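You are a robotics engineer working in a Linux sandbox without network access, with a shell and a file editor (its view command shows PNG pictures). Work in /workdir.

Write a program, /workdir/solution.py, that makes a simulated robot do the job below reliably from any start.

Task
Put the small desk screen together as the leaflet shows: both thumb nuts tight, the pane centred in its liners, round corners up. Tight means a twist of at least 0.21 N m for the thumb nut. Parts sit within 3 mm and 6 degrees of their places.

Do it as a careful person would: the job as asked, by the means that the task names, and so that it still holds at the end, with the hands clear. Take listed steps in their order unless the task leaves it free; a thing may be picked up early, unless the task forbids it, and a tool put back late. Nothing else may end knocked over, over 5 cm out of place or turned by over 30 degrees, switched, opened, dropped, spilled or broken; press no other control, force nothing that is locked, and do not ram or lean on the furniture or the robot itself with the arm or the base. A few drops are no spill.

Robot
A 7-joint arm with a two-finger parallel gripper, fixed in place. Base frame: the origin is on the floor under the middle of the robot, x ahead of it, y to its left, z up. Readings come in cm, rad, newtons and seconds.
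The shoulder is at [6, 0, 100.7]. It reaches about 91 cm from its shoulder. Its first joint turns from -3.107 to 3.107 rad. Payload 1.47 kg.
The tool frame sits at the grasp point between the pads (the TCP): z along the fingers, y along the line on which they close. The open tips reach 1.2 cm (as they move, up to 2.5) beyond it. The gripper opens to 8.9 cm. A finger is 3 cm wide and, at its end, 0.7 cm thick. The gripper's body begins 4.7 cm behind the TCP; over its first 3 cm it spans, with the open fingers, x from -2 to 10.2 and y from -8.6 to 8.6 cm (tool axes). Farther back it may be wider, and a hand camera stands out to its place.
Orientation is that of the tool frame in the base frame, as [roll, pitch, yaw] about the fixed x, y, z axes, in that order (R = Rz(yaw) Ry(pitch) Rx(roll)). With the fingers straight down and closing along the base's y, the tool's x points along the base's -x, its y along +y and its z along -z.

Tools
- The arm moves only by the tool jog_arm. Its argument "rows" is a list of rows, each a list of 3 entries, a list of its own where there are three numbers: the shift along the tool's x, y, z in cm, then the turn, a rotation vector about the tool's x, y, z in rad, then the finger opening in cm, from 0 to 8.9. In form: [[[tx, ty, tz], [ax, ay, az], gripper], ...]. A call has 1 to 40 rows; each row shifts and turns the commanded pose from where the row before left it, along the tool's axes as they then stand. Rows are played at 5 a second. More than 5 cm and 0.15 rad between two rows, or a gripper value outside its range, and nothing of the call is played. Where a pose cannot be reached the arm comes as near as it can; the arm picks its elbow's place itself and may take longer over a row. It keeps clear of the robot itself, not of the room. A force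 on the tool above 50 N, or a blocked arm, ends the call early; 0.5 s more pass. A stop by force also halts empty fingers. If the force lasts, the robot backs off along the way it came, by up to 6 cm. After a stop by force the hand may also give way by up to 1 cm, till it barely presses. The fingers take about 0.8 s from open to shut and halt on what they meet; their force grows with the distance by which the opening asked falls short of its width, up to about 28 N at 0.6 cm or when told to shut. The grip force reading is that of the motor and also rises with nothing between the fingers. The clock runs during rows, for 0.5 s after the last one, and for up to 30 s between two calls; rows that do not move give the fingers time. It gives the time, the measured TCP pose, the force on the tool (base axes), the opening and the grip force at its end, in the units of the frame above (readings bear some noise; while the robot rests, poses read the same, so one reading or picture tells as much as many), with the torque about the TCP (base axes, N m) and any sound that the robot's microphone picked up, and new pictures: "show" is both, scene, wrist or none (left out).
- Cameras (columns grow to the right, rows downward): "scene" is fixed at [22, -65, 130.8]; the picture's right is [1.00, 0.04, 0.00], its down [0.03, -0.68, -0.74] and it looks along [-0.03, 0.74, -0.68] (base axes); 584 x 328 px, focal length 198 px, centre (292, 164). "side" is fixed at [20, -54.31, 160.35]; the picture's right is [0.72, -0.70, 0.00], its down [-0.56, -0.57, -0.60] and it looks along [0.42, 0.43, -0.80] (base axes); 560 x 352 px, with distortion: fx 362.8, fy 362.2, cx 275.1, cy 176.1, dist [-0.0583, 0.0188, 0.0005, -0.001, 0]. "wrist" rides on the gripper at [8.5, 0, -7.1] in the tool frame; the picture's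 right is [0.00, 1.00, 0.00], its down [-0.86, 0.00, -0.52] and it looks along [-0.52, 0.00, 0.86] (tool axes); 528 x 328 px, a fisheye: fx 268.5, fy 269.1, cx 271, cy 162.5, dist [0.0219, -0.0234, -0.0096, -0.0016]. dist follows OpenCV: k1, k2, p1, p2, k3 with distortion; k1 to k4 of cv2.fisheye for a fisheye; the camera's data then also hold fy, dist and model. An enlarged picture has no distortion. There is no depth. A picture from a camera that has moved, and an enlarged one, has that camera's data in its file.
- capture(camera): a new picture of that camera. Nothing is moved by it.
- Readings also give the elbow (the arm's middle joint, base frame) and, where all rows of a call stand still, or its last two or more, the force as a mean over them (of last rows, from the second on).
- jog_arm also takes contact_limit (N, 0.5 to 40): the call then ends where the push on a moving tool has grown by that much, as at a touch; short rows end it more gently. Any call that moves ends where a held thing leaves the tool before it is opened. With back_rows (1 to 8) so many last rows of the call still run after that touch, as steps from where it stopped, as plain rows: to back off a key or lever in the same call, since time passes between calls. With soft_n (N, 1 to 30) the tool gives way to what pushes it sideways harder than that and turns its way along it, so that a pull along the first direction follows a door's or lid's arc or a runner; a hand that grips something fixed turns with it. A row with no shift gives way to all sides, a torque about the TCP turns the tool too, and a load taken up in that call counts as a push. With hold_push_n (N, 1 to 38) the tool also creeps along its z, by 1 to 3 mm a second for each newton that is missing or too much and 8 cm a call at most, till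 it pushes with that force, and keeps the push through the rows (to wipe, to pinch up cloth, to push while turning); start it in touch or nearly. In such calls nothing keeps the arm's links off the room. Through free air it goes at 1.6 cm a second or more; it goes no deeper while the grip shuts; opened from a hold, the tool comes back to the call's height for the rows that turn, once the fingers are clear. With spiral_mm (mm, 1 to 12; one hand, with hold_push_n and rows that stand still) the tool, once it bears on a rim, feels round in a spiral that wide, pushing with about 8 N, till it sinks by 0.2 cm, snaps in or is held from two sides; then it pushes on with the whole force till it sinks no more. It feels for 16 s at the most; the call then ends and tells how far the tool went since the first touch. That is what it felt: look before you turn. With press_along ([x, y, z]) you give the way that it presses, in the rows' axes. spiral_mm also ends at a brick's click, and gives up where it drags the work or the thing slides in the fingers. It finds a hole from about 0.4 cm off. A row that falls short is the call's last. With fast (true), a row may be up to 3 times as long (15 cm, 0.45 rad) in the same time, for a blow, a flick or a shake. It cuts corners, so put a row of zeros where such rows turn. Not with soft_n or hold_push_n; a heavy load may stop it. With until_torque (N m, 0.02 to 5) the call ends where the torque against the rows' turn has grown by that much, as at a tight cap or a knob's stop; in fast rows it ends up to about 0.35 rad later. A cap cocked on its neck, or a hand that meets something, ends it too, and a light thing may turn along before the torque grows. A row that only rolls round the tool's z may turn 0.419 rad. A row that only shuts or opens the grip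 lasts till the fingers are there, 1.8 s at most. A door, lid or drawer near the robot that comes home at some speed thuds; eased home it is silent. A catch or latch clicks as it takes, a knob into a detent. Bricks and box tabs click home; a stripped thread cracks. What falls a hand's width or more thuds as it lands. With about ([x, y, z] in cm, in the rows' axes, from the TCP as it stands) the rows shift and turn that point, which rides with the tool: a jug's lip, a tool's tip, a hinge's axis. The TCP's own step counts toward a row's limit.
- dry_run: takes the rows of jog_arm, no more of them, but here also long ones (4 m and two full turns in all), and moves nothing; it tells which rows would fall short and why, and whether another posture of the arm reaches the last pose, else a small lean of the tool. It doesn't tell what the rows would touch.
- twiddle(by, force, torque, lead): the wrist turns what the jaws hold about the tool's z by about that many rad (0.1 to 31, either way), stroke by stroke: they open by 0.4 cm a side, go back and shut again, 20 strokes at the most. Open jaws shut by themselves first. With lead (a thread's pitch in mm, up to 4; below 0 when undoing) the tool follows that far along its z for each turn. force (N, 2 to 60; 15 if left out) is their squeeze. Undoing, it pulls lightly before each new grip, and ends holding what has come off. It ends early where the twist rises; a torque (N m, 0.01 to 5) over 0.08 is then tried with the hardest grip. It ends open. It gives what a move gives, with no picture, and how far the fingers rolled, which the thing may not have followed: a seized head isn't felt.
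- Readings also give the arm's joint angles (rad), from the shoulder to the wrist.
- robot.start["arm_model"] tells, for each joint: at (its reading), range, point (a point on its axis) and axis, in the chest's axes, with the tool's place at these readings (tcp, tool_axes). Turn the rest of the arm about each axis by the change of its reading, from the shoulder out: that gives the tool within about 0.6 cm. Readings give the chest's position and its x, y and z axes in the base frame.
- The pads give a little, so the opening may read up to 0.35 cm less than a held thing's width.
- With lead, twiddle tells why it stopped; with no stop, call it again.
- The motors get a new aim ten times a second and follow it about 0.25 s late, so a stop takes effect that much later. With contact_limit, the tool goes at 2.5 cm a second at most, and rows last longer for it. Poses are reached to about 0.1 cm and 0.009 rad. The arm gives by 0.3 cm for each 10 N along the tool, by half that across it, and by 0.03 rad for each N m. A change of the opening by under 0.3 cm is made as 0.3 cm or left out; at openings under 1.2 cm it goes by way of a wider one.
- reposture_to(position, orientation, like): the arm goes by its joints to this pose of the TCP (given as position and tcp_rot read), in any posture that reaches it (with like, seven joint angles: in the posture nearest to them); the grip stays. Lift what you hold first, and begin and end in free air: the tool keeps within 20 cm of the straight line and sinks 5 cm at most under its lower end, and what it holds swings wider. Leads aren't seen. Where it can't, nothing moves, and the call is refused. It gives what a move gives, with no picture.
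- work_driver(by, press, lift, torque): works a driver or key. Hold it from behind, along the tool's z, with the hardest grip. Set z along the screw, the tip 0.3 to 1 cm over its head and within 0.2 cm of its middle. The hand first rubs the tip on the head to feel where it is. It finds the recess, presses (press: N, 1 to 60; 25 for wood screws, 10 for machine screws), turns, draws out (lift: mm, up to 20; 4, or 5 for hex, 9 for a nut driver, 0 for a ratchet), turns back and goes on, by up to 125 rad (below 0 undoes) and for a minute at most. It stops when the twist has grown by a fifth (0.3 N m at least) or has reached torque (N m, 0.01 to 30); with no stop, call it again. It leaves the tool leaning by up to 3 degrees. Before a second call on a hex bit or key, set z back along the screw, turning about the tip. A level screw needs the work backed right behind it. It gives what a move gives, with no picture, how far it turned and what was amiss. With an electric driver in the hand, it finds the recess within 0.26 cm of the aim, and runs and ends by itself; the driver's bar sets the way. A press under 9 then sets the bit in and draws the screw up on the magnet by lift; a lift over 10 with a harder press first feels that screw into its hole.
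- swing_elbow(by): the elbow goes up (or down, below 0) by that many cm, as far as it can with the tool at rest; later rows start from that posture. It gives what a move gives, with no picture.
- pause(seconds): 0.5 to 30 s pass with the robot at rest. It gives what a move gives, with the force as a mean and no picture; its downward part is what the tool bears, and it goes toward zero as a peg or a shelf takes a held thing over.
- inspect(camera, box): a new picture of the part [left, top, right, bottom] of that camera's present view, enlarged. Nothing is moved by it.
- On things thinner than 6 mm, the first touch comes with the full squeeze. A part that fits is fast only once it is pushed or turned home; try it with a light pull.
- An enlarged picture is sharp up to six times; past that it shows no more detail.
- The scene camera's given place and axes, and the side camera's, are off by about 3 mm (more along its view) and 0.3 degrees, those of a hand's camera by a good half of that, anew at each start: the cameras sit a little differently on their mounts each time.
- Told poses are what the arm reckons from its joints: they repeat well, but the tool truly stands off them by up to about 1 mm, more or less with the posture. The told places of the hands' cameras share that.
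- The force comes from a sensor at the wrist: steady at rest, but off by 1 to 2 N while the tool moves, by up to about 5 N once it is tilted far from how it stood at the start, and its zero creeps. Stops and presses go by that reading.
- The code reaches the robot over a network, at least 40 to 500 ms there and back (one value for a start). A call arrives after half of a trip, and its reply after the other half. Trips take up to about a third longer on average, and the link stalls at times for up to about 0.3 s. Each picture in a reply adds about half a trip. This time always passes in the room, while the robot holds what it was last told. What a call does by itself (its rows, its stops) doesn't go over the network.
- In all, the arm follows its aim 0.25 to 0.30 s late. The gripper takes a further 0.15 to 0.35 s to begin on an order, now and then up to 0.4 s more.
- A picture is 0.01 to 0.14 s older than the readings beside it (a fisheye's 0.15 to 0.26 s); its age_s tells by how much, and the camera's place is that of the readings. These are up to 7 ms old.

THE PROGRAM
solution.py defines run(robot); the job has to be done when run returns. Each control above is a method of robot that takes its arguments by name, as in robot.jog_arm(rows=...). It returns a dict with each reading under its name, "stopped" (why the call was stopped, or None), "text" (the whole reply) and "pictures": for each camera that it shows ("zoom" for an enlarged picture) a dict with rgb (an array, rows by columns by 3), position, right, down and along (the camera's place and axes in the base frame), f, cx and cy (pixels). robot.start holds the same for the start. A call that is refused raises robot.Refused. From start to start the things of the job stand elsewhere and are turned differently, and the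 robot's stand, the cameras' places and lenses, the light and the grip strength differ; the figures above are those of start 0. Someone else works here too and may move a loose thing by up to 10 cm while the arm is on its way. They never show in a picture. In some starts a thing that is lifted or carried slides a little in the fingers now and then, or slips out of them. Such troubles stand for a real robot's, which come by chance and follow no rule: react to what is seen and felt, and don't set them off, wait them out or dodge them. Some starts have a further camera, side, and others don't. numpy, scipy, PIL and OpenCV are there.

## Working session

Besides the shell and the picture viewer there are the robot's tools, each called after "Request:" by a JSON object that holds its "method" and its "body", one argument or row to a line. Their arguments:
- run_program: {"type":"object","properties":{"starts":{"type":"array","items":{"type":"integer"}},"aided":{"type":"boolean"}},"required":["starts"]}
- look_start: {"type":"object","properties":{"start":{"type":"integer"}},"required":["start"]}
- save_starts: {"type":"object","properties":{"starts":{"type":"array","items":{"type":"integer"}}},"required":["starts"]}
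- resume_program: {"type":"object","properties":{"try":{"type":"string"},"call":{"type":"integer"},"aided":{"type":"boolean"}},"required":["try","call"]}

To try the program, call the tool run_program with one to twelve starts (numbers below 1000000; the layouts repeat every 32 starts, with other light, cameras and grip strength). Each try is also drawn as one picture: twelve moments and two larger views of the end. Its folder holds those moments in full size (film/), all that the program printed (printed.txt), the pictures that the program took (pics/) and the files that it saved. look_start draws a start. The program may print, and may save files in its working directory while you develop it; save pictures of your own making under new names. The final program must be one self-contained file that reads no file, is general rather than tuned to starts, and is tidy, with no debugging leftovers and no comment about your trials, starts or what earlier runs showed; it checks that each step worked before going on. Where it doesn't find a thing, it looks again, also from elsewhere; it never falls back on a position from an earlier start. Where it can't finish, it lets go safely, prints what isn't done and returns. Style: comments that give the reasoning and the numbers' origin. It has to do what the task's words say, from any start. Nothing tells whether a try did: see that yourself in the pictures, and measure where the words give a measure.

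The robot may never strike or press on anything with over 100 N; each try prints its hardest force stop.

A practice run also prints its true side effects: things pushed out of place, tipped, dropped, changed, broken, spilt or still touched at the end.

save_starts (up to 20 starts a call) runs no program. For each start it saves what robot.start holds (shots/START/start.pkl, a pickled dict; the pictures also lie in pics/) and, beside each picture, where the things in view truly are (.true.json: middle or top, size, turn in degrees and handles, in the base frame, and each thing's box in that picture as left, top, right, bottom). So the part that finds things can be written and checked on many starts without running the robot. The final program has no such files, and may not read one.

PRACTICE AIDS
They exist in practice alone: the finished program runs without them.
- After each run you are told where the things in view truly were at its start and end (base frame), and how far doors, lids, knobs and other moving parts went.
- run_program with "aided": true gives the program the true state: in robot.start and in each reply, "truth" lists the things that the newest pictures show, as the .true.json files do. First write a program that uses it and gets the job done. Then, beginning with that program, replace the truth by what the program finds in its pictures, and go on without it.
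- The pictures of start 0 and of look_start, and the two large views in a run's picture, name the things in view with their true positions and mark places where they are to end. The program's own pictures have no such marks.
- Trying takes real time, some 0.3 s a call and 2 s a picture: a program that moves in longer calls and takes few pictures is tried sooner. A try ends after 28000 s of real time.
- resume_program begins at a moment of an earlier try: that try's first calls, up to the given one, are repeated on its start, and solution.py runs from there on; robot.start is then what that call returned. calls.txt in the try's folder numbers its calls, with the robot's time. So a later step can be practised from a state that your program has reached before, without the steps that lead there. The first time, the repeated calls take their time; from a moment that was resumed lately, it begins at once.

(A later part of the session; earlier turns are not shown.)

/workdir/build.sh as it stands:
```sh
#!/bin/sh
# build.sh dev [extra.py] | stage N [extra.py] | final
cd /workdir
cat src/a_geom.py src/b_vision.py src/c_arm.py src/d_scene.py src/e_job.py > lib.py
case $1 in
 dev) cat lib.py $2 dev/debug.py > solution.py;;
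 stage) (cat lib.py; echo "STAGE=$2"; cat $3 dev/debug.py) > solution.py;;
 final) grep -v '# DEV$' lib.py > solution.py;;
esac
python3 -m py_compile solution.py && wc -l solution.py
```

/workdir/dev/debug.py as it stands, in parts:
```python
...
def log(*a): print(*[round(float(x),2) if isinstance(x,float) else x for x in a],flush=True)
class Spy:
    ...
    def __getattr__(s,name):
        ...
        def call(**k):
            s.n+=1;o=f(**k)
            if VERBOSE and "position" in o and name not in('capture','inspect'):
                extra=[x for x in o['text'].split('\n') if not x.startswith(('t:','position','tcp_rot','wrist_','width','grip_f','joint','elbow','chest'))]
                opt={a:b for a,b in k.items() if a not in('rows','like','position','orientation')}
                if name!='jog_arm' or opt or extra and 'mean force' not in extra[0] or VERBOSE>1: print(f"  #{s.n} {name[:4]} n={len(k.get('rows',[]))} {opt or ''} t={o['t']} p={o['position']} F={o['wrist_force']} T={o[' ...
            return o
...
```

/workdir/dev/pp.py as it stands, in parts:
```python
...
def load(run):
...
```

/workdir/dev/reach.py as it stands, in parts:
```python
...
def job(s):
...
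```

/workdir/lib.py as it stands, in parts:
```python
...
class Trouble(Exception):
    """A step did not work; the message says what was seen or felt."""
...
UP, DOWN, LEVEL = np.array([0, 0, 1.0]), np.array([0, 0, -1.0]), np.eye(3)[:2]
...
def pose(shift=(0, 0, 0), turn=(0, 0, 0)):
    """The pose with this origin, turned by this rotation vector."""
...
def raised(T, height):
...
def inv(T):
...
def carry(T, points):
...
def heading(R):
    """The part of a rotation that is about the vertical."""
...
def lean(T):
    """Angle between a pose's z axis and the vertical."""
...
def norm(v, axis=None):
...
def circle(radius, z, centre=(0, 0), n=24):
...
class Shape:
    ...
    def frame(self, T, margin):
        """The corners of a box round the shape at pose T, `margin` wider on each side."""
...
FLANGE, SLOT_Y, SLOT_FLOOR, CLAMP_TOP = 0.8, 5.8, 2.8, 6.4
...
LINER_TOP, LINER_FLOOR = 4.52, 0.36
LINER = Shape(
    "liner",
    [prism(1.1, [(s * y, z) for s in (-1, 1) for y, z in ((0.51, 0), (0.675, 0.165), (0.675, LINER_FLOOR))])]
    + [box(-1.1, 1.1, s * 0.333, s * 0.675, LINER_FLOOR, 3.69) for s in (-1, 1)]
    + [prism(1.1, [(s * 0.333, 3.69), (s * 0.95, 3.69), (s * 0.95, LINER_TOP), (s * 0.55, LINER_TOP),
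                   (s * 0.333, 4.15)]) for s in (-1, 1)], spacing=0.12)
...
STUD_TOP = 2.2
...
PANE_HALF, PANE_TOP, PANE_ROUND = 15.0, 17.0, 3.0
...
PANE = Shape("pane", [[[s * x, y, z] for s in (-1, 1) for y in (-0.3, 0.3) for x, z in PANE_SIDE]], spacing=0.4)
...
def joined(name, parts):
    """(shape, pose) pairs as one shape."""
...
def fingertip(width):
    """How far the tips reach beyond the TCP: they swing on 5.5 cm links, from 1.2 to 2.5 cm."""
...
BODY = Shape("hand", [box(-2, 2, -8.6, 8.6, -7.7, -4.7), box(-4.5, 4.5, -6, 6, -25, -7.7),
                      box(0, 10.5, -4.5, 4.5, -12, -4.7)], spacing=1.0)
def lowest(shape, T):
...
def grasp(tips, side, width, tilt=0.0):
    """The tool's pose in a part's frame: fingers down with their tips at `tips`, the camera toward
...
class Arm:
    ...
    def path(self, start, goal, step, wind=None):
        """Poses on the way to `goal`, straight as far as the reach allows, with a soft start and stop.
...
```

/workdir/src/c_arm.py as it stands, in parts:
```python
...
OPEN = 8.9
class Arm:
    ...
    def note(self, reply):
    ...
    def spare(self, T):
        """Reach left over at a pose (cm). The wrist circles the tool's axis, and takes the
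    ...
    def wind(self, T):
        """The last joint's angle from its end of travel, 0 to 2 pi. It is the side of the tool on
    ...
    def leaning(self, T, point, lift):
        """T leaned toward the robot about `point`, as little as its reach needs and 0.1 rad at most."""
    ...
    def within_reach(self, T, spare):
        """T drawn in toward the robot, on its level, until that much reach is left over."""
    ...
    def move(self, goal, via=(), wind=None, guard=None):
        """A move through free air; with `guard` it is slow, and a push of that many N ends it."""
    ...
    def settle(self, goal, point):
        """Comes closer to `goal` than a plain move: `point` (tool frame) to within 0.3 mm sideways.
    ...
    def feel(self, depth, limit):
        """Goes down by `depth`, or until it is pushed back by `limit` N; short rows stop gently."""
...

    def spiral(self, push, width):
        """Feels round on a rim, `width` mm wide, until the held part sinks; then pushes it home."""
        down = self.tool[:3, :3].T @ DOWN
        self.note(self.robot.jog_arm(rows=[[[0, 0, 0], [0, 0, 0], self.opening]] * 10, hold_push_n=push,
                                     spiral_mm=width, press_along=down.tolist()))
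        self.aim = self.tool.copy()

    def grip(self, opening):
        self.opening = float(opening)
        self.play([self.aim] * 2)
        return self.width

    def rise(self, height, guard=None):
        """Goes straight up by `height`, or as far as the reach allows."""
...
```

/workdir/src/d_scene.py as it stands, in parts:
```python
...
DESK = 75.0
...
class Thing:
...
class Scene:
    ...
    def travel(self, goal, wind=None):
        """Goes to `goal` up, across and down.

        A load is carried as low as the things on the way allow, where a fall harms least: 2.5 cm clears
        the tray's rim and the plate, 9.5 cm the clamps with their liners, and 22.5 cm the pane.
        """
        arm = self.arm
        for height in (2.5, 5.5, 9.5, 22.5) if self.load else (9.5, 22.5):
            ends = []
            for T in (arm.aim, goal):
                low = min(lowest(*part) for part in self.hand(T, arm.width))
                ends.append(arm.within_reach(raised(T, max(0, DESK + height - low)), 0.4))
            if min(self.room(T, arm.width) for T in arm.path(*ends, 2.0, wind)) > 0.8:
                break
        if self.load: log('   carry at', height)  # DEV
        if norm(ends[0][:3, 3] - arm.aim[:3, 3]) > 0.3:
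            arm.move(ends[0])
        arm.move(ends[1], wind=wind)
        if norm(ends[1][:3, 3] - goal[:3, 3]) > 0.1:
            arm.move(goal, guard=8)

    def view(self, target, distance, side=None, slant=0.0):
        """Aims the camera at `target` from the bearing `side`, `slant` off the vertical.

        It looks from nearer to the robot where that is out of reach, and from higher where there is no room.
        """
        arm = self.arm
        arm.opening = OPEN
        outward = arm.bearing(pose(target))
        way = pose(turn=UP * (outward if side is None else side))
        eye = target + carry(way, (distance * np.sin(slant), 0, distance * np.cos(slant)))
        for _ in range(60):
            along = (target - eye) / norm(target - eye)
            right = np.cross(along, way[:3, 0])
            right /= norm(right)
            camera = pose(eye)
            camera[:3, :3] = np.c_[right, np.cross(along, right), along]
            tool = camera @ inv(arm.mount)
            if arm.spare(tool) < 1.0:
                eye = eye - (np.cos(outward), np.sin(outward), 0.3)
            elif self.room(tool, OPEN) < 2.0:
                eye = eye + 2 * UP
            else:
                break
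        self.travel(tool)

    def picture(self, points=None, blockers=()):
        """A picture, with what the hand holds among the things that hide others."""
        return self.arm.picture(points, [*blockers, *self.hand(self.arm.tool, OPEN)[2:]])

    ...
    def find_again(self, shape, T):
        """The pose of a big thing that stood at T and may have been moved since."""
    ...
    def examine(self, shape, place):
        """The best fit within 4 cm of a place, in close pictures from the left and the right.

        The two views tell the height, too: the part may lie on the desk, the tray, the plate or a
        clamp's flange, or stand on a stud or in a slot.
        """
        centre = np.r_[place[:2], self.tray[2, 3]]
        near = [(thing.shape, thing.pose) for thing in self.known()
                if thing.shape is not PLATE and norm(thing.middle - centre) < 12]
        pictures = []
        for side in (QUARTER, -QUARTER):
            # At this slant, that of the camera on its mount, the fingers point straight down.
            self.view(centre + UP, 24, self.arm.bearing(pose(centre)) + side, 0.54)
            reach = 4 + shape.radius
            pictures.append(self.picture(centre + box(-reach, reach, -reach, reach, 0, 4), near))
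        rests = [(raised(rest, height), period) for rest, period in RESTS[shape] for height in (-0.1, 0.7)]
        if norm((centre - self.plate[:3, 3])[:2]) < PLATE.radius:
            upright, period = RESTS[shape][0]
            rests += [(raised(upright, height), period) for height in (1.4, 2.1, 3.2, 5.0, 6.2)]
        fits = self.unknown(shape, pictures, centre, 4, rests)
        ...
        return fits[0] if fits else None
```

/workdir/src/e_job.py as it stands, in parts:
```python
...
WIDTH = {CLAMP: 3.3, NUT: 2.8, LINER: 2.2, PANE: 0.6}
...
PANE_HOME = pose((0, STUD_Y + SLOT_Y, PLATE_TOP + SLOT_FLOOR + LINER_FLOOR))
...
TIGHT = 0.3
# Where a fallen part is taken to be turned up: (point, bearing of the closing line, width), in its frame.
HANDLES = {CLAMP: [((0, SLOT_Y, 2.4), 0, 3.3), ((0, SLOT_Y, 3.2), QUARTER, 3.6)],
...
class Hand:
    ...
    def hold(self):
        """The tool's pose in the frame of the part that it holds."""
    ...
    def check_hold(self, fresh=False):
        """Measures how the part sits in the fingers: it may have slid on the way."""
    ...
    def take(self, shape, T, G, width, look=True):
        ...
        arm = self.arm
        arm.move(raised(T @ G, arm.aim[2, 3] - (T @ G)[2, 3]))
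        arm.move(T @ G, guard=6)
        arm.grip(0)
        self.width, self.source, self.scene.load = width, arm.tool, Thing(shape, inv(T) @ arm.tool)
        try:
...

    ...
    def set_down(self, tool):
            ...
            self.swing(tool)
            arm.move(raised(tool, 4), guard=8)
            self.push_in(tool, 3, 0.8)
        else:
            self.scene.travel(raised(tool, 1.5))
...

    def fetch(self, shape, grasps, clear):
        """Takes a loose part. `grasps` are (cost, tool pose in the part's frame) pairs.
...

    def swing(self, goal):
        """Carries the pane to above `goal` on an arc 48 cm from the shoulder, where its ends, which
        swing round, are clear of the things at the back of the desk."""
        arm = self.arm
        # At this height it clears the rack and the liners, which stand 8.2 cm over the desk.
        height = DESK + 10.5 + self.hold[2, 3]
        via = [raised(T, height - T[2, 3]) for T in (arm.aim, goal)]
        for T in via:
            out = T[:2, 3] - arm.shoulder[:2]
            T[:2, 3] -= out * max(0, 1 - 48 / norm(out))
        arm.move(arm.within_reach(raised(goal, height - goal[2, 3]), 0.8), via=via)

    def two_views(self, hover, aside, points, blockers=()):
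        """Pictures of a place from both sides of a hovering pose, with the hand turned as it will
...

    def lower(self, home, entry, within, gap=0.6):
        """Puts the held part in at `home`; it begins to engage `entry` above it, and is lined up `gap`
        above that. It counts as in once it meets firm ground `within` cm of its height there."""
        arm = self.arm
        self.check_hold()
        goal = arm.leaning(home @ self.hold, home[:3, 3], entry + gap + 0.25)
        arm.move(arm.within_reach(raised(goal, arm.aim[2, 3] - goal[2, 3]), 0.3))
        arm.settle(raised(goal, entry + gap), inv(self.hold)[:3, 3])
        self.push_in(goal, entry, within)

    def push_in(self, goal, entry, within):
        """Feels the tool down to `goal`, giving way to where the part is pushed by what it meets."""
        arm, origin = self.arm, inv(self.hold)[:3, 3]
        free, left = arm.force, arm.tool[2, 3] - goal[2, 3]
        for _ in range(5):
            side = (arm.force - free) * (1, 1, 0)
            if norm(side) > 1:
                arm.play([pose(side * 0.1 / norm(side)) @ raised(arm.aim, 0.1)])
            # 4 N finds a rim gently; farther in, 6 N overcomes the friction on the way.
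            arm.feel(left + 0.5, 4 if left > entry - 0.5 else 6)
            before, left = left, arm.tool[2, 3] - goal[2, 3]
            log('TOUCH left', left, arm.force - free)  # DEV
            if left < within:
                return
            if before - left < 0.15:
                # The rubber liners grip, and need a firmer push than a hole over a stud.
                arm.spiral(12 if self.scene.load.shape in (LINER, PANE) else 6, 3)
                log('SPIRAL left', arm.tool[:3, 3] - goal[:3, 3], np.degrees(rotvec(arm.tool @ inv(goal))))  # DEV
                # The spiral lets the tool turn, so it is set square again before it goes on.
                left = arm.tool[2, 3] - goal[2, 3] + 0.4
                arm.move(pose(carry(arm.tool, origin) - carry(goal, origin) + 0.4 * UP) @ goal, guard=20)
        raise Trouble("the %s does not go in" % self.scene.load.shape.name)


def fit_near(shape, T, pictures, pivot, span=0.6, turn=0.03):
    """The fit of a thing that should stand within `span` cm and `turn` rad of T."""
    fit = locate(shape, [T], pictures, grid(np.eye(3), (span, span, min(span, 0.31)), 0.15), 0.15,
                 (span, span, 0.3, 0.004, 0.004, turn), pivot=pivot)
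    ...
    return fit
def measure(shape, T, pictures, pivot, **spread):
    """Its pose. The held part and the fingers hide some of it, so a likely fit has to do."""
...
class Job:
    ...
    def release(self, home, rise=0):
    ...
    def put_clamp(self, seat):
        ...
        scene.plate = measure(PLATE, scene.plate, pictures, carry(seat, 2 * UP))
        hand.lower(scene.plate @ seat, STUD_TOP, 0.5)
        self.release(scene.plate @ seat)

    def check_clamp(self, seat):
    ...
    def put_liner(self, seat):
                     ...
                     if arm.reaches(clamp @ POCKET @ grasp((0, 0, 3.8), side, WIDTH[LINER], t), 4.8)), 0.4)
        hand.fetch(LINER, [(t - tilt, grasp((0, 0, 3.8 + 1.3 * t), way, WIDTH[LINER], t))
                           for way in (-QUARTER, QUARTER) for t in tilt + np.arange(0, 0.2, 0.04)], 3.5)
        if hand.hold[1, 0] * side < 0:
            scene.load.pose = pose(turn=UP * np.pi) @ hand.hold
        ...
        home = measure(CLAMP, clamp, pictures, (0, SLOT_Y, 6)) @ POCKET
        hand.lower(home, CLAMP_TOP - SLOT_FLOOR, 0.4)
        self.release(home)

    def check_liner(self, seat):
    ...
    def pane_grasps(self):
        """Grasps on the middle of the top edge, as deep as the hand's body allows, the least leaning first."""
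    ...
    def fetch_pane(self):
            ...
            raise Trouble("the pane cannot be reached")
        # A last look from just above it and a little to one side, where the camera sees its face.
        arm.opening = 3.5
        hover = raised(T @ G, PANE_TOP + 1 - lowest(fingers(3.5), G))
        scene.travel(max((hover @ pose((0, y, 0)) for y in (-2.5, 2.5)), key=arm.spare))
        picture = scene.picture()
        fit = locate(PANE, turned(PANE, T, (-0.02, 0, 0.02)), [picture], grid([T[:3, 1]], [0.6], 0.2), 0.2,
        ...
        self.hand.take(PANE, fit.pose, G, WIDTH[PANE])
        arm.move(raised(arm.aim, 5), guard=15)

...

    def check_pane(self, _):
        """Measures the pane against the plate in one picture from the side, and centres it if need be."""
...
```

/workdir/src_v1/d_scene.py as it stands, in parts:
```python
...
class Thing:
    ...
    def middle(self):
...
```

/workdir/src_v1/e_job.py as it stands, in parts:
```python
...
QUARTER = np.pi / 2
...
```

View /workdir/start0/pics/000_side.png

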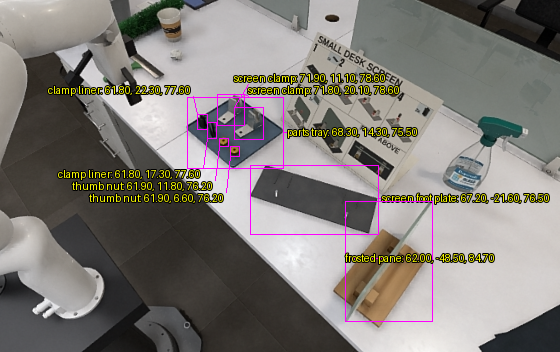

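```bash
cd /workdir && python3 dev/reach.py; for s in 0 1 10 13 14; do echo == $s; grep -h 'TOUCH\|SPIRAL' runs/018_start$s/log.txt | cut -c1-110; done
```

```text
0 first [20.63  2.53  0.89  8.69  6.97] best [50.42 12.24 10.6  17.45 15.7 ] [41.7, 20.01, 104.1] [1.134, -0.281, -0.548]
1 first [18.33  2.85  1.21  5.92  4.15] best [27.5   5.8   4.12  5.19  3.42] [40.42, -30.3, 99.13] [-0.721, -0.052, -0.002]
2 first [ 0.    2.39  0.72 13.33 11.44] best [43.54 17.95 16.09 16.33 14.36] [43.82, 1.03, 107.4] [1.389, -0.761, -0.93]
3 first [27.5   2.98  1.45 16.21 14.25] best [50.42 15.28 13.83 21.8  19.85] [42.39, -18.64, 105.49] [-0.778, -0.25, 0.269]
4 first [29.79  2.96  1.36 11.35  9.46] best [50.42 10.4   8.83 11.12  9.39] [43.43, -15.95, 104.73] [-0.777, -0.26, 0.328]
5 first [0.   3.29 1.59 7.78 6.06] best [22.92  8.61  6.77  8.36  6.53] [45.98, 27.22, 102.02] [0.538, 0.019, 0.061]
6 first [ 0.    7.08  5.28 11.91 10.07] best [48.13 20.99 18.98 15.72 13.84] [48.45, -22.39, 100.07] [-0.4, 0.016, -0.087]
7 first [ 0.    7.32  5.51 17.6  15.54] best [32.09 17.21 15.18 17.38 15.22] [38.93, 18.86, 108.69] [1.168, -0.396, -0.517]
8 first [20.63  2.78  1.16 12.39 10.47] best [48.13 13.58 11.94 13.72 11.9 ] [40.29, -22.82, 103.55] [-0.707, -0.229, 0.108]
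9 first None best [11.46  2.42  0.8   1.83  0.22] [41.46, 16.58, 101.24] [1.237, -0.387, -0.693]
10 first [ 0.    3.26  1.56 12.97 11.09] best [50.42 23.28 21.39 19.35 17.4 ] [38.91, 4.1, 108.85] [1.332, -0.826, -0.759]
11 first [0.   5.1  3.36 9.94 8.15] best [50.42 15.01 13.17 16.58 14.74] [44.4, -13.09, 105.49] [-1.792, -0.74, 1.051]
12 first [4.58 2.68 1.06 2.68 1.11] best [6.88 3.41 1.76 2.66 1.08] [44.18, 13.79, 99.14] [1.656, -0.599, -1.089]
13 first [ 0.    4.84  3.1  17.05 15.02] best [50.42 18.09 16.21 29.31 27.  ] [45.68, 9.55, 103.38] [1.59, -0.628, -1.054]
14 first [ 0.    8.34  6.5  12.03 10.18] best [48.13 27.06 24.93 16.01 14.13] [32.42, 41.77, 101.46] [1.004, 0.058, 0.003]
15 first [ 0.    8.14  6.31 12.1  10.25] best [36.67 21.52 19.43 13.62 11.67] [31.06, 42.59, 102.49] [1.038, 0.052, 0.0]
16 first [32.09  2.51  0.83  4.04  2.3 ] best [36.67  3.28  1.62  3.47  1.77] [45.47, -8.68, 101.02] [-1.71, -0.831, 1.107]
17 first [0.   3.48 1.78 7.12 5.42] best [13.75  7.34  5.56  7.01  5.24] [27.73, 39.93, 99.92] [1.072, -0.07, 0.002]
18 first [ 0.    7.55  5.73 11.54  9.71] best [13.75 11.18  9.27 11.24  9.34] [37.69, 10.68, 107.46] [1.175, -0.635, -0.606]
19 first [22.92  2.81  1.14 11.67  9.79] best [50.42  9.99  8.36 14.59 12.81] [38.21, 17.44, 102.29] [1.157, -0.457, -0.552]
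20 first [34.38  2.19  0.75  4.17  2.46] best [38.96  4.49  3.07  3.8   2.12] [43.19, -1.49, 105.92] [1.333, -0.819, -0.932]
21 first [4.58 2.46 0.84 7.99 6.29] best [22.92  7.84  6.08  7.76  5.94] [19.51, 34.8, 101.69] [1.14, -0.353, 0.054]
22 first [ 4.58  2.92  1.28 14.19 12.31] best [50.42 13.83 12.08 27.21 25.05] [43.65, 8.53, 104.5] [1.525, -0.7, -0.965]
23 first [11.46  2.84  1.18  3.76  2.11] best [16.04  3.85  2.14  3.67  1.99] [44.89, -11.31, 101.27] [-1.773, -0.819, 1.105]
24 first [ 0.    9.14  7.27 18.91 16.8 ] best [27.5  16.73 14.66 16.96 14.77] [21.74, 31.37, 109.5] [1.098, -0.426, 0.005]
25 first [ 0.    5.89  4.12 13.59 11.69] best [50.42 26.94 24.93 20.48 18.5 ] [38.31, 13.75, 98.8] [1.267, -0.581, -0.726]
26 first [ 9.17  2.44  0.78 18.89 16.76] best [50.42  9.64  7.96 16.72 14.77] [43.27, -31.27, 105.8] [-0.651, 0.024, -0.049]
27 first [0.   3.68 1.97 8.03 6.31] best [11.46  8.3   6.53  8.19  6.41] [44.7, -14.71, 99.72] [-0.754, -0.218, 0.36]
28 first [0.   4.42 2.69 5.85 4.19] best [32.09 14.58 12.67  6.94  5.18] [45.7, -7.49, 108.89] [-1.703, -0.761, 1.019]
29 first [ 0.    6.94  5.13 14.6  12.66] best [50.42 29.96 27.89 20.11 18.12] [45.88, 5.88, 98.77] [1.58, -0.757, -1.133]
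30 first [ 0.    6.6   4.81 14.7  12.75] best [50.42 29.82 27.78 26.66 24.48] [33.47, 13.35, 104.43] [1.073, -0.682, -0.452]
31 first [ 0.    4.74  3.01 10.59  8.79] best [48.13 22.35 20.4  14.4  12.57] [45.32, 9.57, 106.91] [1.632, -0.661, -1.018]
== 0
TOUCH left 0.05 [ 0.2 -0.2  1.8]
TOUCH left 0.15 [-0.7 -0.2  1.7]
TOUCH left -0.08 [-0.3  0.4  0.8]
TOUCH left -0.05 [ 0.4 -0.2  0.9]
TOUCH left 0.03 [ 0.  -0.1  0.9]
TOUCH left -0.02 [ 0.1 -0.1  0.9]
TOUCH left 0.06 [ 0.8 -1.1  2.8]
== 1
TOUCH left 2.23 [-1.   0.2  1.3]
TOUCH left 2.18 [ 0.1 -0.2  0. ]
SPIRAL left [-0.3   0.16  0.1 ] [-0.2  -0.14 -0.65]
TOUCH left 0.11 [0.4 0.4 1.7]
TOUCH left 2.28 [ 0.2 -0.4  0. ]
TOUCH left 2.12 [-0.1  0.   0. ]
TOUCH left 0.16 [-0.2 -0.1  1.7]
TOUCH left 0.15 [0.2 0.  0.5]
TOUCH left 0.82 [-0.7 -0.2  0.6]
TOUCH left 0.74 [ 0.1 -0.4  0.2]
SPIRAL left [-0.05  0.08  0.2 ] [0.05 0.11 0.2 ]
TOUCH left 0.18 [-0.3 -0.1  1.1]
TOUCH left 3.63 [-0.3  0.3 -0.1]
TOUCH left 3.62 [-0.2  0.1  0.3]
SPIRAL left [0.01 0.07 0.17] [0.07 0.29 0.05]
TOUCH left 0.19 [0.2 0.3 0.9]
TOUCH left 3.73 [ 0.1 -0.3  0.6]
TOUCH left 3.73 [0.2 0.  0.5]
SPIRAL left [-0.36 -0.15  3.14] [-1.13 -0.35 -0.1 ]
TOUCH left 3.14 [ 0.  -0.2  0.9]
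TOUCH left 3.14 [ 0.  -0.2  0.8]
SPIRAL left [-0.26  0.71  1.84] [-2.86 -0.71  0.39]
TOUCH left 1.3 [ 1.1 -0.4 -0.7]
TOUCH left 3.51 [-0.9  0.  -0.1]
TOUCH left 3.52 [-0.6 -0.2  0. ]
SPIRAL left [-0.09 -0.    0.03] [-0.21 -0.12 -0.04]
TOUCH left 0.04 [-0.2 -0.4  0.5]
TOUCH left 3.49 [ 0.2  0.5 -0.9]
TOUCH left 0.03 [ 0.5 -0.2  1.6]
== 10
TOUCH left 0.07 [ 0.1 -0.1  1.7]
TOUCH left 0.11 [-0.3  0.   1.6]
TOUCH left -0.14 [ 0.1 -0.2  0.9]
TOUCH left 0.66 [-0.6  0.   0.5]
TOUCH left 0.63 [-0.5 -0.1  0.6]
SPIRAL left [-0.07  0.02  0.07] [-0.32  0.23 -0.21]
TOUCH left 0.06 [ 0.  -0.2  1. ]
TOUCH left 0.02 [-1.2  0.5  1.1]
TOUCH left 3.52 [0.  0.3 0.3]
TOUCH left 3.49 [-0.2  0.  -0.3]
SPIRAL left [-0.08  0.01  0.01] [-0.23 -0.32  0.2 ]
TOUCH left -0.0 [0.1 0.  0.6]
TOUCH left -0.01 [ 0.5 -0.4  1.7]
== 13
TOUCH left 2.22 [-0.1  0.   0.2]
TOUCH left 2.15 [ 0.4 -1.1  0.6]
SPIRAL left [-0.18 -0.28  0.98] [ 1.76 -2.16  1.64]
TOUCH left 0.83 [-0.1 -0.8  1.6]
TOUCH left 0.83 [ 0.1 -0.7  1.6]
SPIRAL left [-0.07 -0.27  0.14] [ 0.34 -0.7   0.94]
TOUCH left 0.37 [-0.3 -0.2  1.6]
TOUCH left 2.16 [ 0.1  0.  -0.1]
TOUCH left 2.1 [-0.4 -0.6  0.7]
SPIRAL left [ 0.03 -0.08  0.33] [ 0.4   0.35 -0.15]
TOUCH left 0.04 [-0.1  0.1  1.6]
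TOUCH left 0.52 [-0.6 -0.2 -0.1]
TOUCH left 0.0 [-0.7 -0.1  0.5]
TOUCH left -0.05 [-0.2 -0.1  0.6]
TOUCH left 1.68 [-0.3  0.2  0. ]
TOUCH left 1.59 [-0.5  0.2  0. ]
SPIRAL left [-0.36 -0.26 -0.04] [0.15 0.76 1.  ]
TOUCH left 0.0 [0.4 0.7 0.5]
TOUCH left 3.41 [-0.3 -0.4  0. ]
TOUCH left 3.43 [-0.5 -0.3  0.2]
SPIRAL left [-0.17  0.03 -0.02] [ 0.24 -0.32 -0.43]
TOUCH left -0.0 [0.2 0.  0.7]
TOUCH left 0.01 [0.6 0.2 1.5]
== 14
TOUCH left 0.11 [-0.4  0.   1.8]
TOUCH left 0.11 [-0.4  0.2  2. ]
TOUCH left -0.05 [-0.8  0.7  1.2]
TOUCH left 0.58 [-0.3  0.   0. ]
TOUCH left 0.05 [ 0.3 -0.1  0.2]
TOUCH left 3.5 [-0.3 -0.1  0.4]
TOUCH left 3.5 [-0.2 -0.4  0.3]
SPIRAL left [-0.1   0.03  0.12] [ 0.62  0.39 -0.03]
TOUCH left 0.13 [-0.2  0.1  1. ]
TOUCH left 1.56 [ 1.4  1.2 -0.2]
TOUCH left -0.12 [-1.8  1.1  4.9]
TOUCH left 0.73 [-0.4  0.   1.6]
```

```bash
cd /workdir && grep -n -A22 'def pane_grasp' src_v1/e_job.py | head -60; grep -n -B1 -A8 'def grasp' src_v1/*.py | head -30; python3 - <<'E'
import sys; sys.path.insert(0,'dev')
from reach import *
j=job(3)
for G in list(j.pane_grasps())[::4]:
    print(np.degrees(np.pi-lean(G)).round(1), G[:3,3], 'tips depth', (PANE_TOP-carry(G,(0,0,fingertip(0.6)))[2]).round(2), 'body', (lowest(BODY,G)-PANE_TOP).round(2))
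E
for s in 0 1 3; do grep -h -A7 'pane_near' runs/018_start$s/log.txt | cut -c1-200|head -12; done
```

```text
253:    def pane_grasps(self):
254-        """Grasps on the middle of the top edge, as deep as the hand's body allows."""
255-        for tilt in np.arange(0, 0.9, 0.04):
256-            body = carry(grasp((0, 0, 0), 0, 0.6, tilt), BODY.corners)[:, 2].min()
257-            depth = min(body - 1.2, 5.0)
258-            for side in (0, np.pi):
259-                back = min(depth, 2.0) * np.tan(tilt) * np.cos(side)
260-                yield grasp((-back, 0, PANE_TOP - depth), side, 0.6, tilt)
261-
262-    def pane_home(self, G):
263-        """The pane's home for a grasp: of its two ways round, the one that is easier to reach."""
264-        homes = [self.scene.plate @ PANE_HOME @ pose(turn=UP * a) for a in (0, np.pi)]
265-        return max(homes, key=lambda home: self.arm.spare(raised(home @ G, 5)))
266-
267-    def take_pane(self):
268-        arm, scene = self.arm, self.scene
269-        fit = scene.confirm(PANE, scene.pane.pose)
270-        T = scene.pane.pose = fit.pose if fit.share > VERY_SURE else scene.find_big(PANE)[0]
271-        G = next((G for G in self.pane_grasps()
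272-                  if self.reachable(T @ G, 6) and self.reachable(self.pane_home(G) @ G, 5)), None)
273-        if G is None:
274-            raise Trouble("the pane cannot be reached")
275-        clear = PANE_TOP + 1 - carry(G, fingers(3.5).corners)[:, 2].min()
src_v1/a_geom.py-233-
src_v1/a_geom.py:234:def grasp(tips, side, width, tilt=0.0):
src_v1/a_geom.py-235-    """The tool's pose in a part's frame: fingers down with their tips at `tips`, the camera toward
src_v1/a_geom.py-236-    the bearing `side`. A `tilt` above 0 leans the hand over to the camera's side."""
src_v1/a_geom.py-237-    return (pose(tips, UP * side) @ pose(turn=(np.pi, 0, 0)) @ pose(turn=(0, -tilt, 0))
src_v1/a_geom.py-238-            @ pose((0, 0, -fingertip(width))))
0.0 [ 0.    0.   14.47] tips depth 5.0 body 2.17
4.6 [ 0.04  0.   14.46] tips depth 5.0 body 1.31
9.2 [ 0.07  0.   15.23] tips depth 4.2 body 1.2
13.8 [ 0.1   0.   16.13] tips depth 3.27 body 1.2
18.3 [ 0.11  0.   17.04] tips depth 2.3 body 1.2
22.9 [ 0.41  0.   17.96] tips depth 1.31 body 1.2
27.5 [ 0.98  0.   18.88] tips depth 0.31 body 1.2
32.1 [ 1.75  0.   19.8 ] tips depth -0.71 body 1.2
36.7 [ 2.76  0.   20.7 ] tips depth -1.72 body 1.2
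41.3 [ 4.03  0.   21.59] tips depth -2.74 body 1.2
45.8 [ 5.62  0.   22.46] tips depth -3.74 body 1.2
50.4 [ 7.62  0.   23.3 ] tips depth -4.73 body 1.2
FIT 53 pane_near pane [61.76, -48.71, 76.16] yaw 3.9 lean 0.4 share 0.92 n 132
   vs expected [-0.01, -0.09, 0.01] yaw -0.2 lean 0.1 tilt 20.63
  #255 jog_ n=8 {'contact_limit': 6} t=881.2 p=[61.66, -48.62, 93.68] F=[-1.0, 1.5, -0.2] T=[-0.18, -0.14, -0.08] w=3.53 g=0.1 q3,7=-0.4,2.1 
FIT 54 held pane [61.76, -48.77, 76.17] yaw 4.0 lean 0.4 share 1.00 n 39
   in hand change [-0.01  0.06 -0.  ] [-0.   -0.02  0.09]
  #258 jog_ n=11 {'contact_limit': 15} t=886.2 p=[61.67, -48.59, 98.63] F=[-0.8, 1.4, -3.9] T=[-0.18, -0.11, -0.08] w=0.59 g=27.5 q3,7=-0.4,2.1 
   carry at 2.5
FIT 55 at_pair of clamps pair of clamps [66.84, -21.67, 75.22] yaw -64.3 lean 0.3 share 0.90 n 900
FIT 65 pane_near pane [62.44, -47.42, 76.46] yaw 180.0 lean 0.2 share 0.93 n 135
   vs expected [0.01, 0.03, -0.02] yaw -0.2 lean 0.2 tilt 18.33
  #324 jog_ n=9 {'contact_limit': 6} t=1012.4 p=[62.33, -47.32, 93.49] F=[-0.1, 0.2, 0.6] T=[0.0, 0.02, 0.0] w=3.46 g=0.1 q3,7=-0.7,2.1 
FIT 66 held pane [62.43, -47.52, 76.47] yaw 179.9 lean 0.2 share 0.91 n 43
   in hand change [-0.01  0.13  0.02] [ 0.03  0.02 -0.13]
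  #327 jog_ n=11 {'contact_limit': 15} t=1017.3 p=[62.4, -47.4, 98.45] F=[0.2, 0.2, -3.2] T=[0.0, 0.04, 0.01] w=0.59 g=27.7 q3,7=-0.7,2.2 
   carry at 2.5
FIT 67 at_pair of clamps pair of clamps [69.32, -16.43, 75.52] yaw 77.3 lean 0.3 share 0.84 n 754
FIT 112 pane_near pane [68.69, -48.41, 76.28] yaw 157.9 lean 0.2 share 0.92 n 138
   vs expected [0.03, -0.09, -0.18] yaw -0.1 lean 0.4 tilt 27.5
  #396 jog_ n=6 {'contact_limit': 6} t=1729.5 p=[67.68, -48.06, 95.18] F=[0.2, -0.8, 0.0] T=[0.04, 0.02, 0.07] w=3.46 g=0.0 q3,7=-2.5,3.0 
FIT 113 held pane [68.67, -48.43, 76.29] yaw 157.9 lean 0.2 share 0.86 n 43
   in hand change [-0.04 -0.02 -0.01] [-0.02  0.06 -0.17]
  #399 jog_ n=11 {'contact_limit': 15} t=1734.3 p=[67.66, -48.05, 100.21] F=[0.0, -0.8, -3.4] T=[0.07, 0.04, 0.07] w=0.61 g=28.1 q3,7=-2.5,3.0 
  #402 jog_ n=11  t=1748.1 p=[51.96, -12.78, 104.47] F=[0.0, -0.1, 0.7] T=[0.0, 0.0, 0.02] w=0.0 g=22.4 q3,7=-1.2,-1.3 ['stopped in row 7: the held thing left the tool; the commanded pose is now the m
Trouble: the part slipped out of the fingers.
```

```bash
cd /workdir && cp -r src src_v2 && python3 - <<'E'
import re
def sub(path, old, new):
    s=open(path).read(); assert s.count(old)==1, (path, old[:60], s.count(old)); open(path,'w').write(s.replace(old,new))
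def between(path, a, b, new):
    s=open(path).read(); i=s.index(a); j=s.index(b,i); open(path,'w').write(s[:i]+new+s[j:])
A,S,J='src/c_arm.py','src/d_scene.py','src/e_job.py'
between(A,'    def spiral(self','    def grip(self','')
sub(A,'''    def picture(self, points=None, blockers=()):
''','''    def unwind(self):
        """Moves close to the robot can wind the first and third joints up against each other, toward
        their ends. The arm then goes by its joints to a plain posture, high over everything."""
        if abs(self.reply["joint angles"][2]) < 1.3:
            return
        with contextlib.suppress(Trouble):
            self.rise(8)
            self.move(self.within_reach(raised(self.aim, self.shoulder[2] + 10 - self.aim[2, 3]), 20))
        bearing = self.bearing(self.tool)
        T = grasp(self.tool[:3, 3], bearing, OPEN)
        self.note(self.robot.reposture_to(position=T[:3, 3].tolist(), like=[bearing, 0, 0, 1.8, 0, 1.5, 0],
                                          orientation=Rotation.from_matrix(T[:3, :3]).as_euler("xyz").tolist()))
        self.aim = self.tool.copy()

    def picture(self, points=None, blockers=()):
''')
sub(S,'''        arm = self.arm
        for height in (2.5,''','''        arm = self.arm
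        if not self.load:
            arm.unwind()
        for height in (2.5,''')
sub(S,'def view(self, target, distance, side=None, slant=0.0):','def view(self, target, distance, side=None, slant=0.0, aside=0.0):')
sub(S,'''`slant` off the vertical.

        It looks''','''`slant` off the vertical, then steps `aside`.

        It looks''')
sub(S,'tool = camera @ inv(arm.mount)\n','tool = camera @ pose((aside, 0, 0)) @ inv(arm.mount)\n')
between(S,'        for side in (QUARTER, -QUARTER):\n            # At this slant','            reach = 4 + shape.radius','''        for aside in (7, -7):
            # The hand is turned alike for both, so that the camera's error is the same in them.
            self.view(centre + UP, 23, aside=aside)
''')
# ---- hand
sub(J,'''# Where a fallen part is taken''','''# Where a part meets a rim it is tried on these rings round its place, across a slot first. Their step
# is about the play of the fits, and the last is as wide as a measure can be off.
HOPS = [hop for k in (1, 2, 3) for hop in sorted(circle(0.1 * k, 0, n=4 * k), key=lambda hop: abs(hop[0]))]
# Where a fallen part is taken''')
sub(J,'''        arm.move(T @ G, guard=6)
        arm.grip(0)
''','''        with contextlib.suppress(Trouble):
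            arm.move(T @ G, guard=6)
        # A touch in the last millimetres is that of the tips on what the part lies on.
        if norm((arm.tool - T @ G)[:3, 3]) > 0.35:
            raise Trouble("the fingers met something on the way to the %s" % shape.name)
        arm.grip(0)
''')
sub(J,'''            arm.move(raised(tool, 4), guard=8)
            self.push_in(tool, 3, 0.8)
''','''            self.lower(tool @ inv(self.hold), 3, 0.8, gap=1.2)
''')
between(J,'    def swing(self, goal):','    def two_views','''    def swing(self, goal):
        """Carries the pane to above `goal`, so far in front of the leaflet that its ends can swing round."""
        arm = self.arm
        # At this height it clears the rack and the liners, which stand 8.2 cm over the desk.
        height = DESK + 10.5 + self.hold[2, 3]
        ends = [arm.within_reach(raised(T, height - T[2, 3]), 0.8) for T in (arm.aim, goal)]
        front = self.scene.backdrop - PANE_HALF - 1
        arm.move(ends[1], via=[pose((min(0, front - T[0, 3]), 0, 0)) @ T for T in ends])

''')
between(J,'    def lower(self, home','\ndef fit_near','''    def lower(self, home, entry, within, gap=0.6):
        """Puts the held part in at `home`, or a hop beside it, and returns the place where it went in.

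        It begins to engage `entry` above its home, and is lined up `gap` above that. It counts as in
        once it meets firm ground `within` cm of its height there.
        """
        arm, places, deepest = self.arm, [home], np.inf
        for _ in HOPS:
            place = places.pop(0)
            # Anew each time: a touch on a rim can turn the part between the pads.
            self.check_hold()
            goal = arm.leaning(place @ self.hold, place[:3, 3], entry + gap + 0.25)
            arm.move(arm.within_reach(raised(goal, max(arm.aim[2, 3] - goal[2, 3], entry + gap)), 0.3))
            arm.settle(raised(goal, entry + gap), inv(self.hold)[:3, 3])
            left = self.sink(goal, entry)
            log('  HOP', (inv(home) @ place)[:2, 3], 'left', left)  # DEV
            if left < within:
                return place
            if left < deepest - 0.25:
                # It got past one rim and has met the next: the search goes on from here.
                places, deepest = [place @ pose(hop) for hop in HOPS], left
            arm.rise(entry + gap - left, guard=20)
        raise Trouble("the %s does not go in" % self.scene.load.shape.name)

    def sink(self, goal, entry):
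        """Feels the tool down to `goal` for as long as it gains, and returns the height that is left."""
        arm = self.arm
        # 4 N finds a rim gently. Farther in there is friction to overcome, most of all on the rubber.
        firm = 12 if self.scene.load.shape in (LINER, PANE) else 6
        before, left = np.inf, arm.tool[2, 3] - goal[2, 3]
        while left > 0.2 and before - left > 0.12:
            arm.feel(left + 0.5, 4 if left > entry - 0.8 else firm)
            before, left = left, arm.tool[2, 3] - goal[2, 3]
            log('TOUCH left', left, arm.force)  # DEV
        return left

''')
sub(J,'''        hand.lower(scene.plate @ seat, STUD_TOP, 0.5)
        self.release(scene.plate @ seat)
''','''        # With 1 cm of the stud in its hole, it slides the rest of the way by itself.
        self.release(hand.lower(scene.plate @ seat, STUD_TOP, 1.2))
''')
sub(J,'''        hand.lower(home, CLAMP_TOP - SLOT_FLOOR, 0.4)
        self.release(home)
''','''        self.release(hand.lower(home, CLAMP_TOP - SLOT_FLOOR, 0.4))
''')
sub(J,'''        hand.fetch(LINER, [(t - tilt, grasp((0, 0, 3.8 + 1.3 * t), way, WIDTH[LINER], t))
                           for way in (-QUARTER, QUARTER) for t in tilt + np.arange(0, 0.2, 0.04)], 3.5)
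''','''        # The pads are 1.2 cm wider than the liner, so in a tight spot they can sit off its middle.
        hand.fetch(LINER, [(t - tilt + 0.3 * abs(y), grasp((0, y, 3.8 + 1.3 * t), way, WIDTH[LINER], t))
                           for way in (-QUARTER, QUARTER) for t in tilt + np.arange(0, 0.2, 0.04)
                           for y in (0, -0.8, 0.8)], 3.5)
''')
between(J,'    def pane_grasps(self):','        # A last look from just above','''    def plan_pane(self, T):
        """A grasp for the pane, which stands at T, and the way round in which it goes onto the plate.

        It is taken by the middle of its top edge, as deep as the hand's body allows. Where the reach needs
        it the hand leans along the edge, away from its bulky camera side; at 0.8 rad the tips still hold 2.5 cm.
        """
        arm, options = self.arm, []
        for tilt, side, way in itertools.product(np.arange(0, 0.81, 0.04), (0, np.pi), (0, np.pi)):
            depth = min(lowest(BODY, grasp((0, 0, 0), 0, WIDTH[PANE], -tilt)) - 1.2, 5.0)
            # The pads' middle, 2 cm above the tips, stays over the centre of gravity.
            G = grasp((2 * np.tan(tilt) * np.cos(side), 0, PANE_TOP - depth), side, WIDTH[PANE], -tilt)
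            seat = PANE_HOME @ pose(turn=UP * way)
            ends = [T @ G, self.scene.plate @ seat @ G]
            short = max(0, 1 - min(arm.spare(raised(tool, 5.5)) for tool in ends))
            winds = [arm.wind(tool) for tool in ends]
            options.append((2 * short + tilt + 0.05 * abs(winds[1] - winds[0]) + 0.03 * abs(winds[1] - np.pi), G, seat))
        return min(options, key=lambda option: option[0])[1:]

    def fetch_pane(self):
        """Lifts the pane out of its rack, and returns its seat on the plate."""
        arm, scene = self.arm, self.scene
        T = scene.find_again(PANE, scene.pane.pose)
        scene.pane = Thing(PANE, T)
        G, seat = self.plan_pane(T)
''')
sub(J,'''        scene.travel(max((hover @ pose((0, y, 0)) for y in (-2.5, 2.5)), key=arm.spare))
''','''        scene.travel(arm.within_reach(max((hover @ pose((0, y, 0)) for y in (-2.5, 2.5)), key=arm.spare), 0.4))
''')
between(J,'        arm.move(raised(arm.aim, 5), guard=15)','    def check_pane','''        arm.move(raised(arm.aim, 4.5), guard=15)
        return seat

    def put_pane(self, _):
        scene, hand = self.scene, self.hand
        seat = self.fetch_pane()
        holders = joined("pair of clamps", scene.mounted)
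        hand.swing(scene.plate @ seat @ hand.hold)
        pictures = hand.two_views(self.arm.aim, 4.5, holders.frame(scene.plate, 1))
        scene.plate = measure(holders, scene.plate, pictures, carry(PANE_HOME, 3 * UP))
        # The wide gap allows for a pane that hangs a few degrees askew, which the camera can't see.
        home = hand.lower(scene.plate @ seat, LINER_TOP - LINER_FLOOR, 0.8, gap=1.2)
        self.arm.feel(1.0, 7)
        scene.pane = Thing(PANE, home)
        self.release(home, 7)

''')
E
sed -i "s/q3,7={o\['joint angles'\]\[2\]:.1f},/q3,7={o['joint angles'][0]:.1f},{o['joint angles'][2]:.1f},/" dev/debug.py
./build.sh dev && python3 - <<'E'
import sys; sys.path.insert(0,'dev')
from reach import *
for s in range(32):
    j=job(s);a=j.arm;T=j.scene.pane.pose;G,seat=j.plan_pane(T);H=j.scene.plate@seat
    print(s,'tilt',np.degrees(np.pi-lean(G)).round(0),'depth',(PANE_TOP-carry(G,(0,0,fingertip(0.6)))[2]).round(1),np.array([a.spare(raised(T@G,5.5)),a.spare(raised(H@G,5.5)),a.wind(T@G),a.wind(H@G),np.degrees(heading(H@inv(T)))]))
E
```

```text
1655 solution.py
0 tilt 18.0 depth 5.0 [  1.22   7.22   4.08   2.16 -69.  ]
1 tilt 16.0 depth 5.0 [ 1.39  4.53  3.96  4.88 77.  ]
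2 tilt 2.0 depth 5.0 [  1.74  10.87   3.77   5.08 100.  ]
3 tilt 25.0 depth 4.4 [  1.    14.71   3.52   1.99 -43.  ]
4 tilt 28.0 depth 4.2 [ 1.28 10.65  4.14  4.7  55.  ]
5 tilt 0.0 depth 5.0 [ 1.75  5.87  0.91  1.76 75.  ]
6 tilt 0.0 depth 5.0 [ 5.45  9.86  0.79  1.95 95.  ]
7 tilt 0.0 depth 5.0 [ 5.68 15.31  0.7   1.74 85.  ]
8 tilt 18.0 depth 5.0 [ 1.38 11.19  3.91  4.55 51.  ]
9 tilt 11.0 depth 5.0 [ 1.33  0.49  3.62  4.8  91.  ]
10 tilt 0.0 depth 5.0 [ 1.72 10.88  3.68  4.23 60.  ]
11 tilt 0.0 depth 5.0 [ 3.52  7.95  0.99  2.05 89.  ]
12 tilt 7.0 depth 5.0 [  2.02   1.02   3.87   1.6  -96.  ]
13 tilt 0.0 depth 5.0 [  3.27  14.79   0.86   2.31 110.  ]
14 tilt 0.0 depth 5.0 [  6.67   9.97   0.53   1.96 116.  ]
15 tilt 0.0 depth 5.0 [ 6.48 10.04  3.68  4.44 71.  ]
16 tilt 28.0 depth 4.2 [ 1.04  3.59  4.48  4.96 54.  ]
17 tilt 0.0 depth 5.0 [ 1.94  5.23  0.8   1.65 76.  ]
18 tilt 0.0 depth 5.0 [ 5.9   9.51  3.98  4.66 69.  ]
19 tilt 18.0 depth 5.0 [ 1.03 10.08  4.21  4.44 35.  ]
20 tilt 39.0 depth 3.1 [  1.35   4.33   3.72   1.36 -82.  ]
21 tilt 5.0 depth 5.0 [ 0.99  5.54  3.87  4.89 83.  ]
22 tilt 5.0 depth 5.0 [  1.44  12.1    4.09   2.34 -73.  ]
23 tilt 9.0 depth 5.0 [ 1.08  2.27  4.11  4.68 60.  ]
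24 tilt 0.0 depth 5.0 [ 7.45 16.56  3.92  4.69 75.  ]
25 tilt 0.0 depth 5.0 [  4.29  11.47   3.61   2.08 -65.  ]
26 tilt 9.0 depth 5.0 [ 1.18 15.18  4.26  5.02 68.  ]
27 tilt 0.0 depth 5.0 [  2.13   6.11   0.31   1.69 109.  ]
28 tilt 0.0 depth 5.0 [ 2.85  4.    0.68  1.79 89.  ]
29 tilt 0.0 depth 5.0 [ 5.31 12.44  3.45  4.25 75.  ]
30 tilt 0.0 depth 5.0 [  4.98  12.54   3.43   2.28 -33.  ]
31 tilt 0.0 depth 5.0 [  3.17   8.59   0.61   1.94 108.  ]
```

```bash
cd /workdir && python3 - <<'E'
exec(open('/dev/stdin').read()) if 0 else None
p='src/e_job.py'; s=open(p).read()
old='''            winds = [arm.wind(tool) for tool in ends]
            options.append((2 * short + tilt + 0.05 * abs(winds[1] - winds[0]) + 0.03 * abs(winds[1] - np.pi), G, seat))
'''
new='''            # Reach counts most, then an upright hand, then a short turn well within the last joint's range.
            winds = np.array([arm.wind(tool) for tool in ends])
            options.append((2 * short + tilt + 0.05 * (np.ptp(winds) + abs(winds - np.pi).max()), G, seat))
'''
assert old in s; open(p,'w').write(s.replace(old,new))
E
cat > dev/ed.py <<'E'
A,S,J,G,V='src/c_arm.py','src/d_scene.py','src/e_job.py','src/a_geom.py','src/b_vision.py'
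def sub(path, old, new):
    s=open(path).read(); assert s.count(old)==1, (path, old[:60], s.count(old)); open(path,'w').write(s.replace(old,new))
def between(path, a, b, new):
    s=open(path).read(); assert s.count(a)==1,(a,s.count(a)); i=s.index(a); j=s.index(b,i); open(path,'w').write(s[:i]+new+s[j:])
E
./build.sh dev
```

```text
1656 solution.py
```

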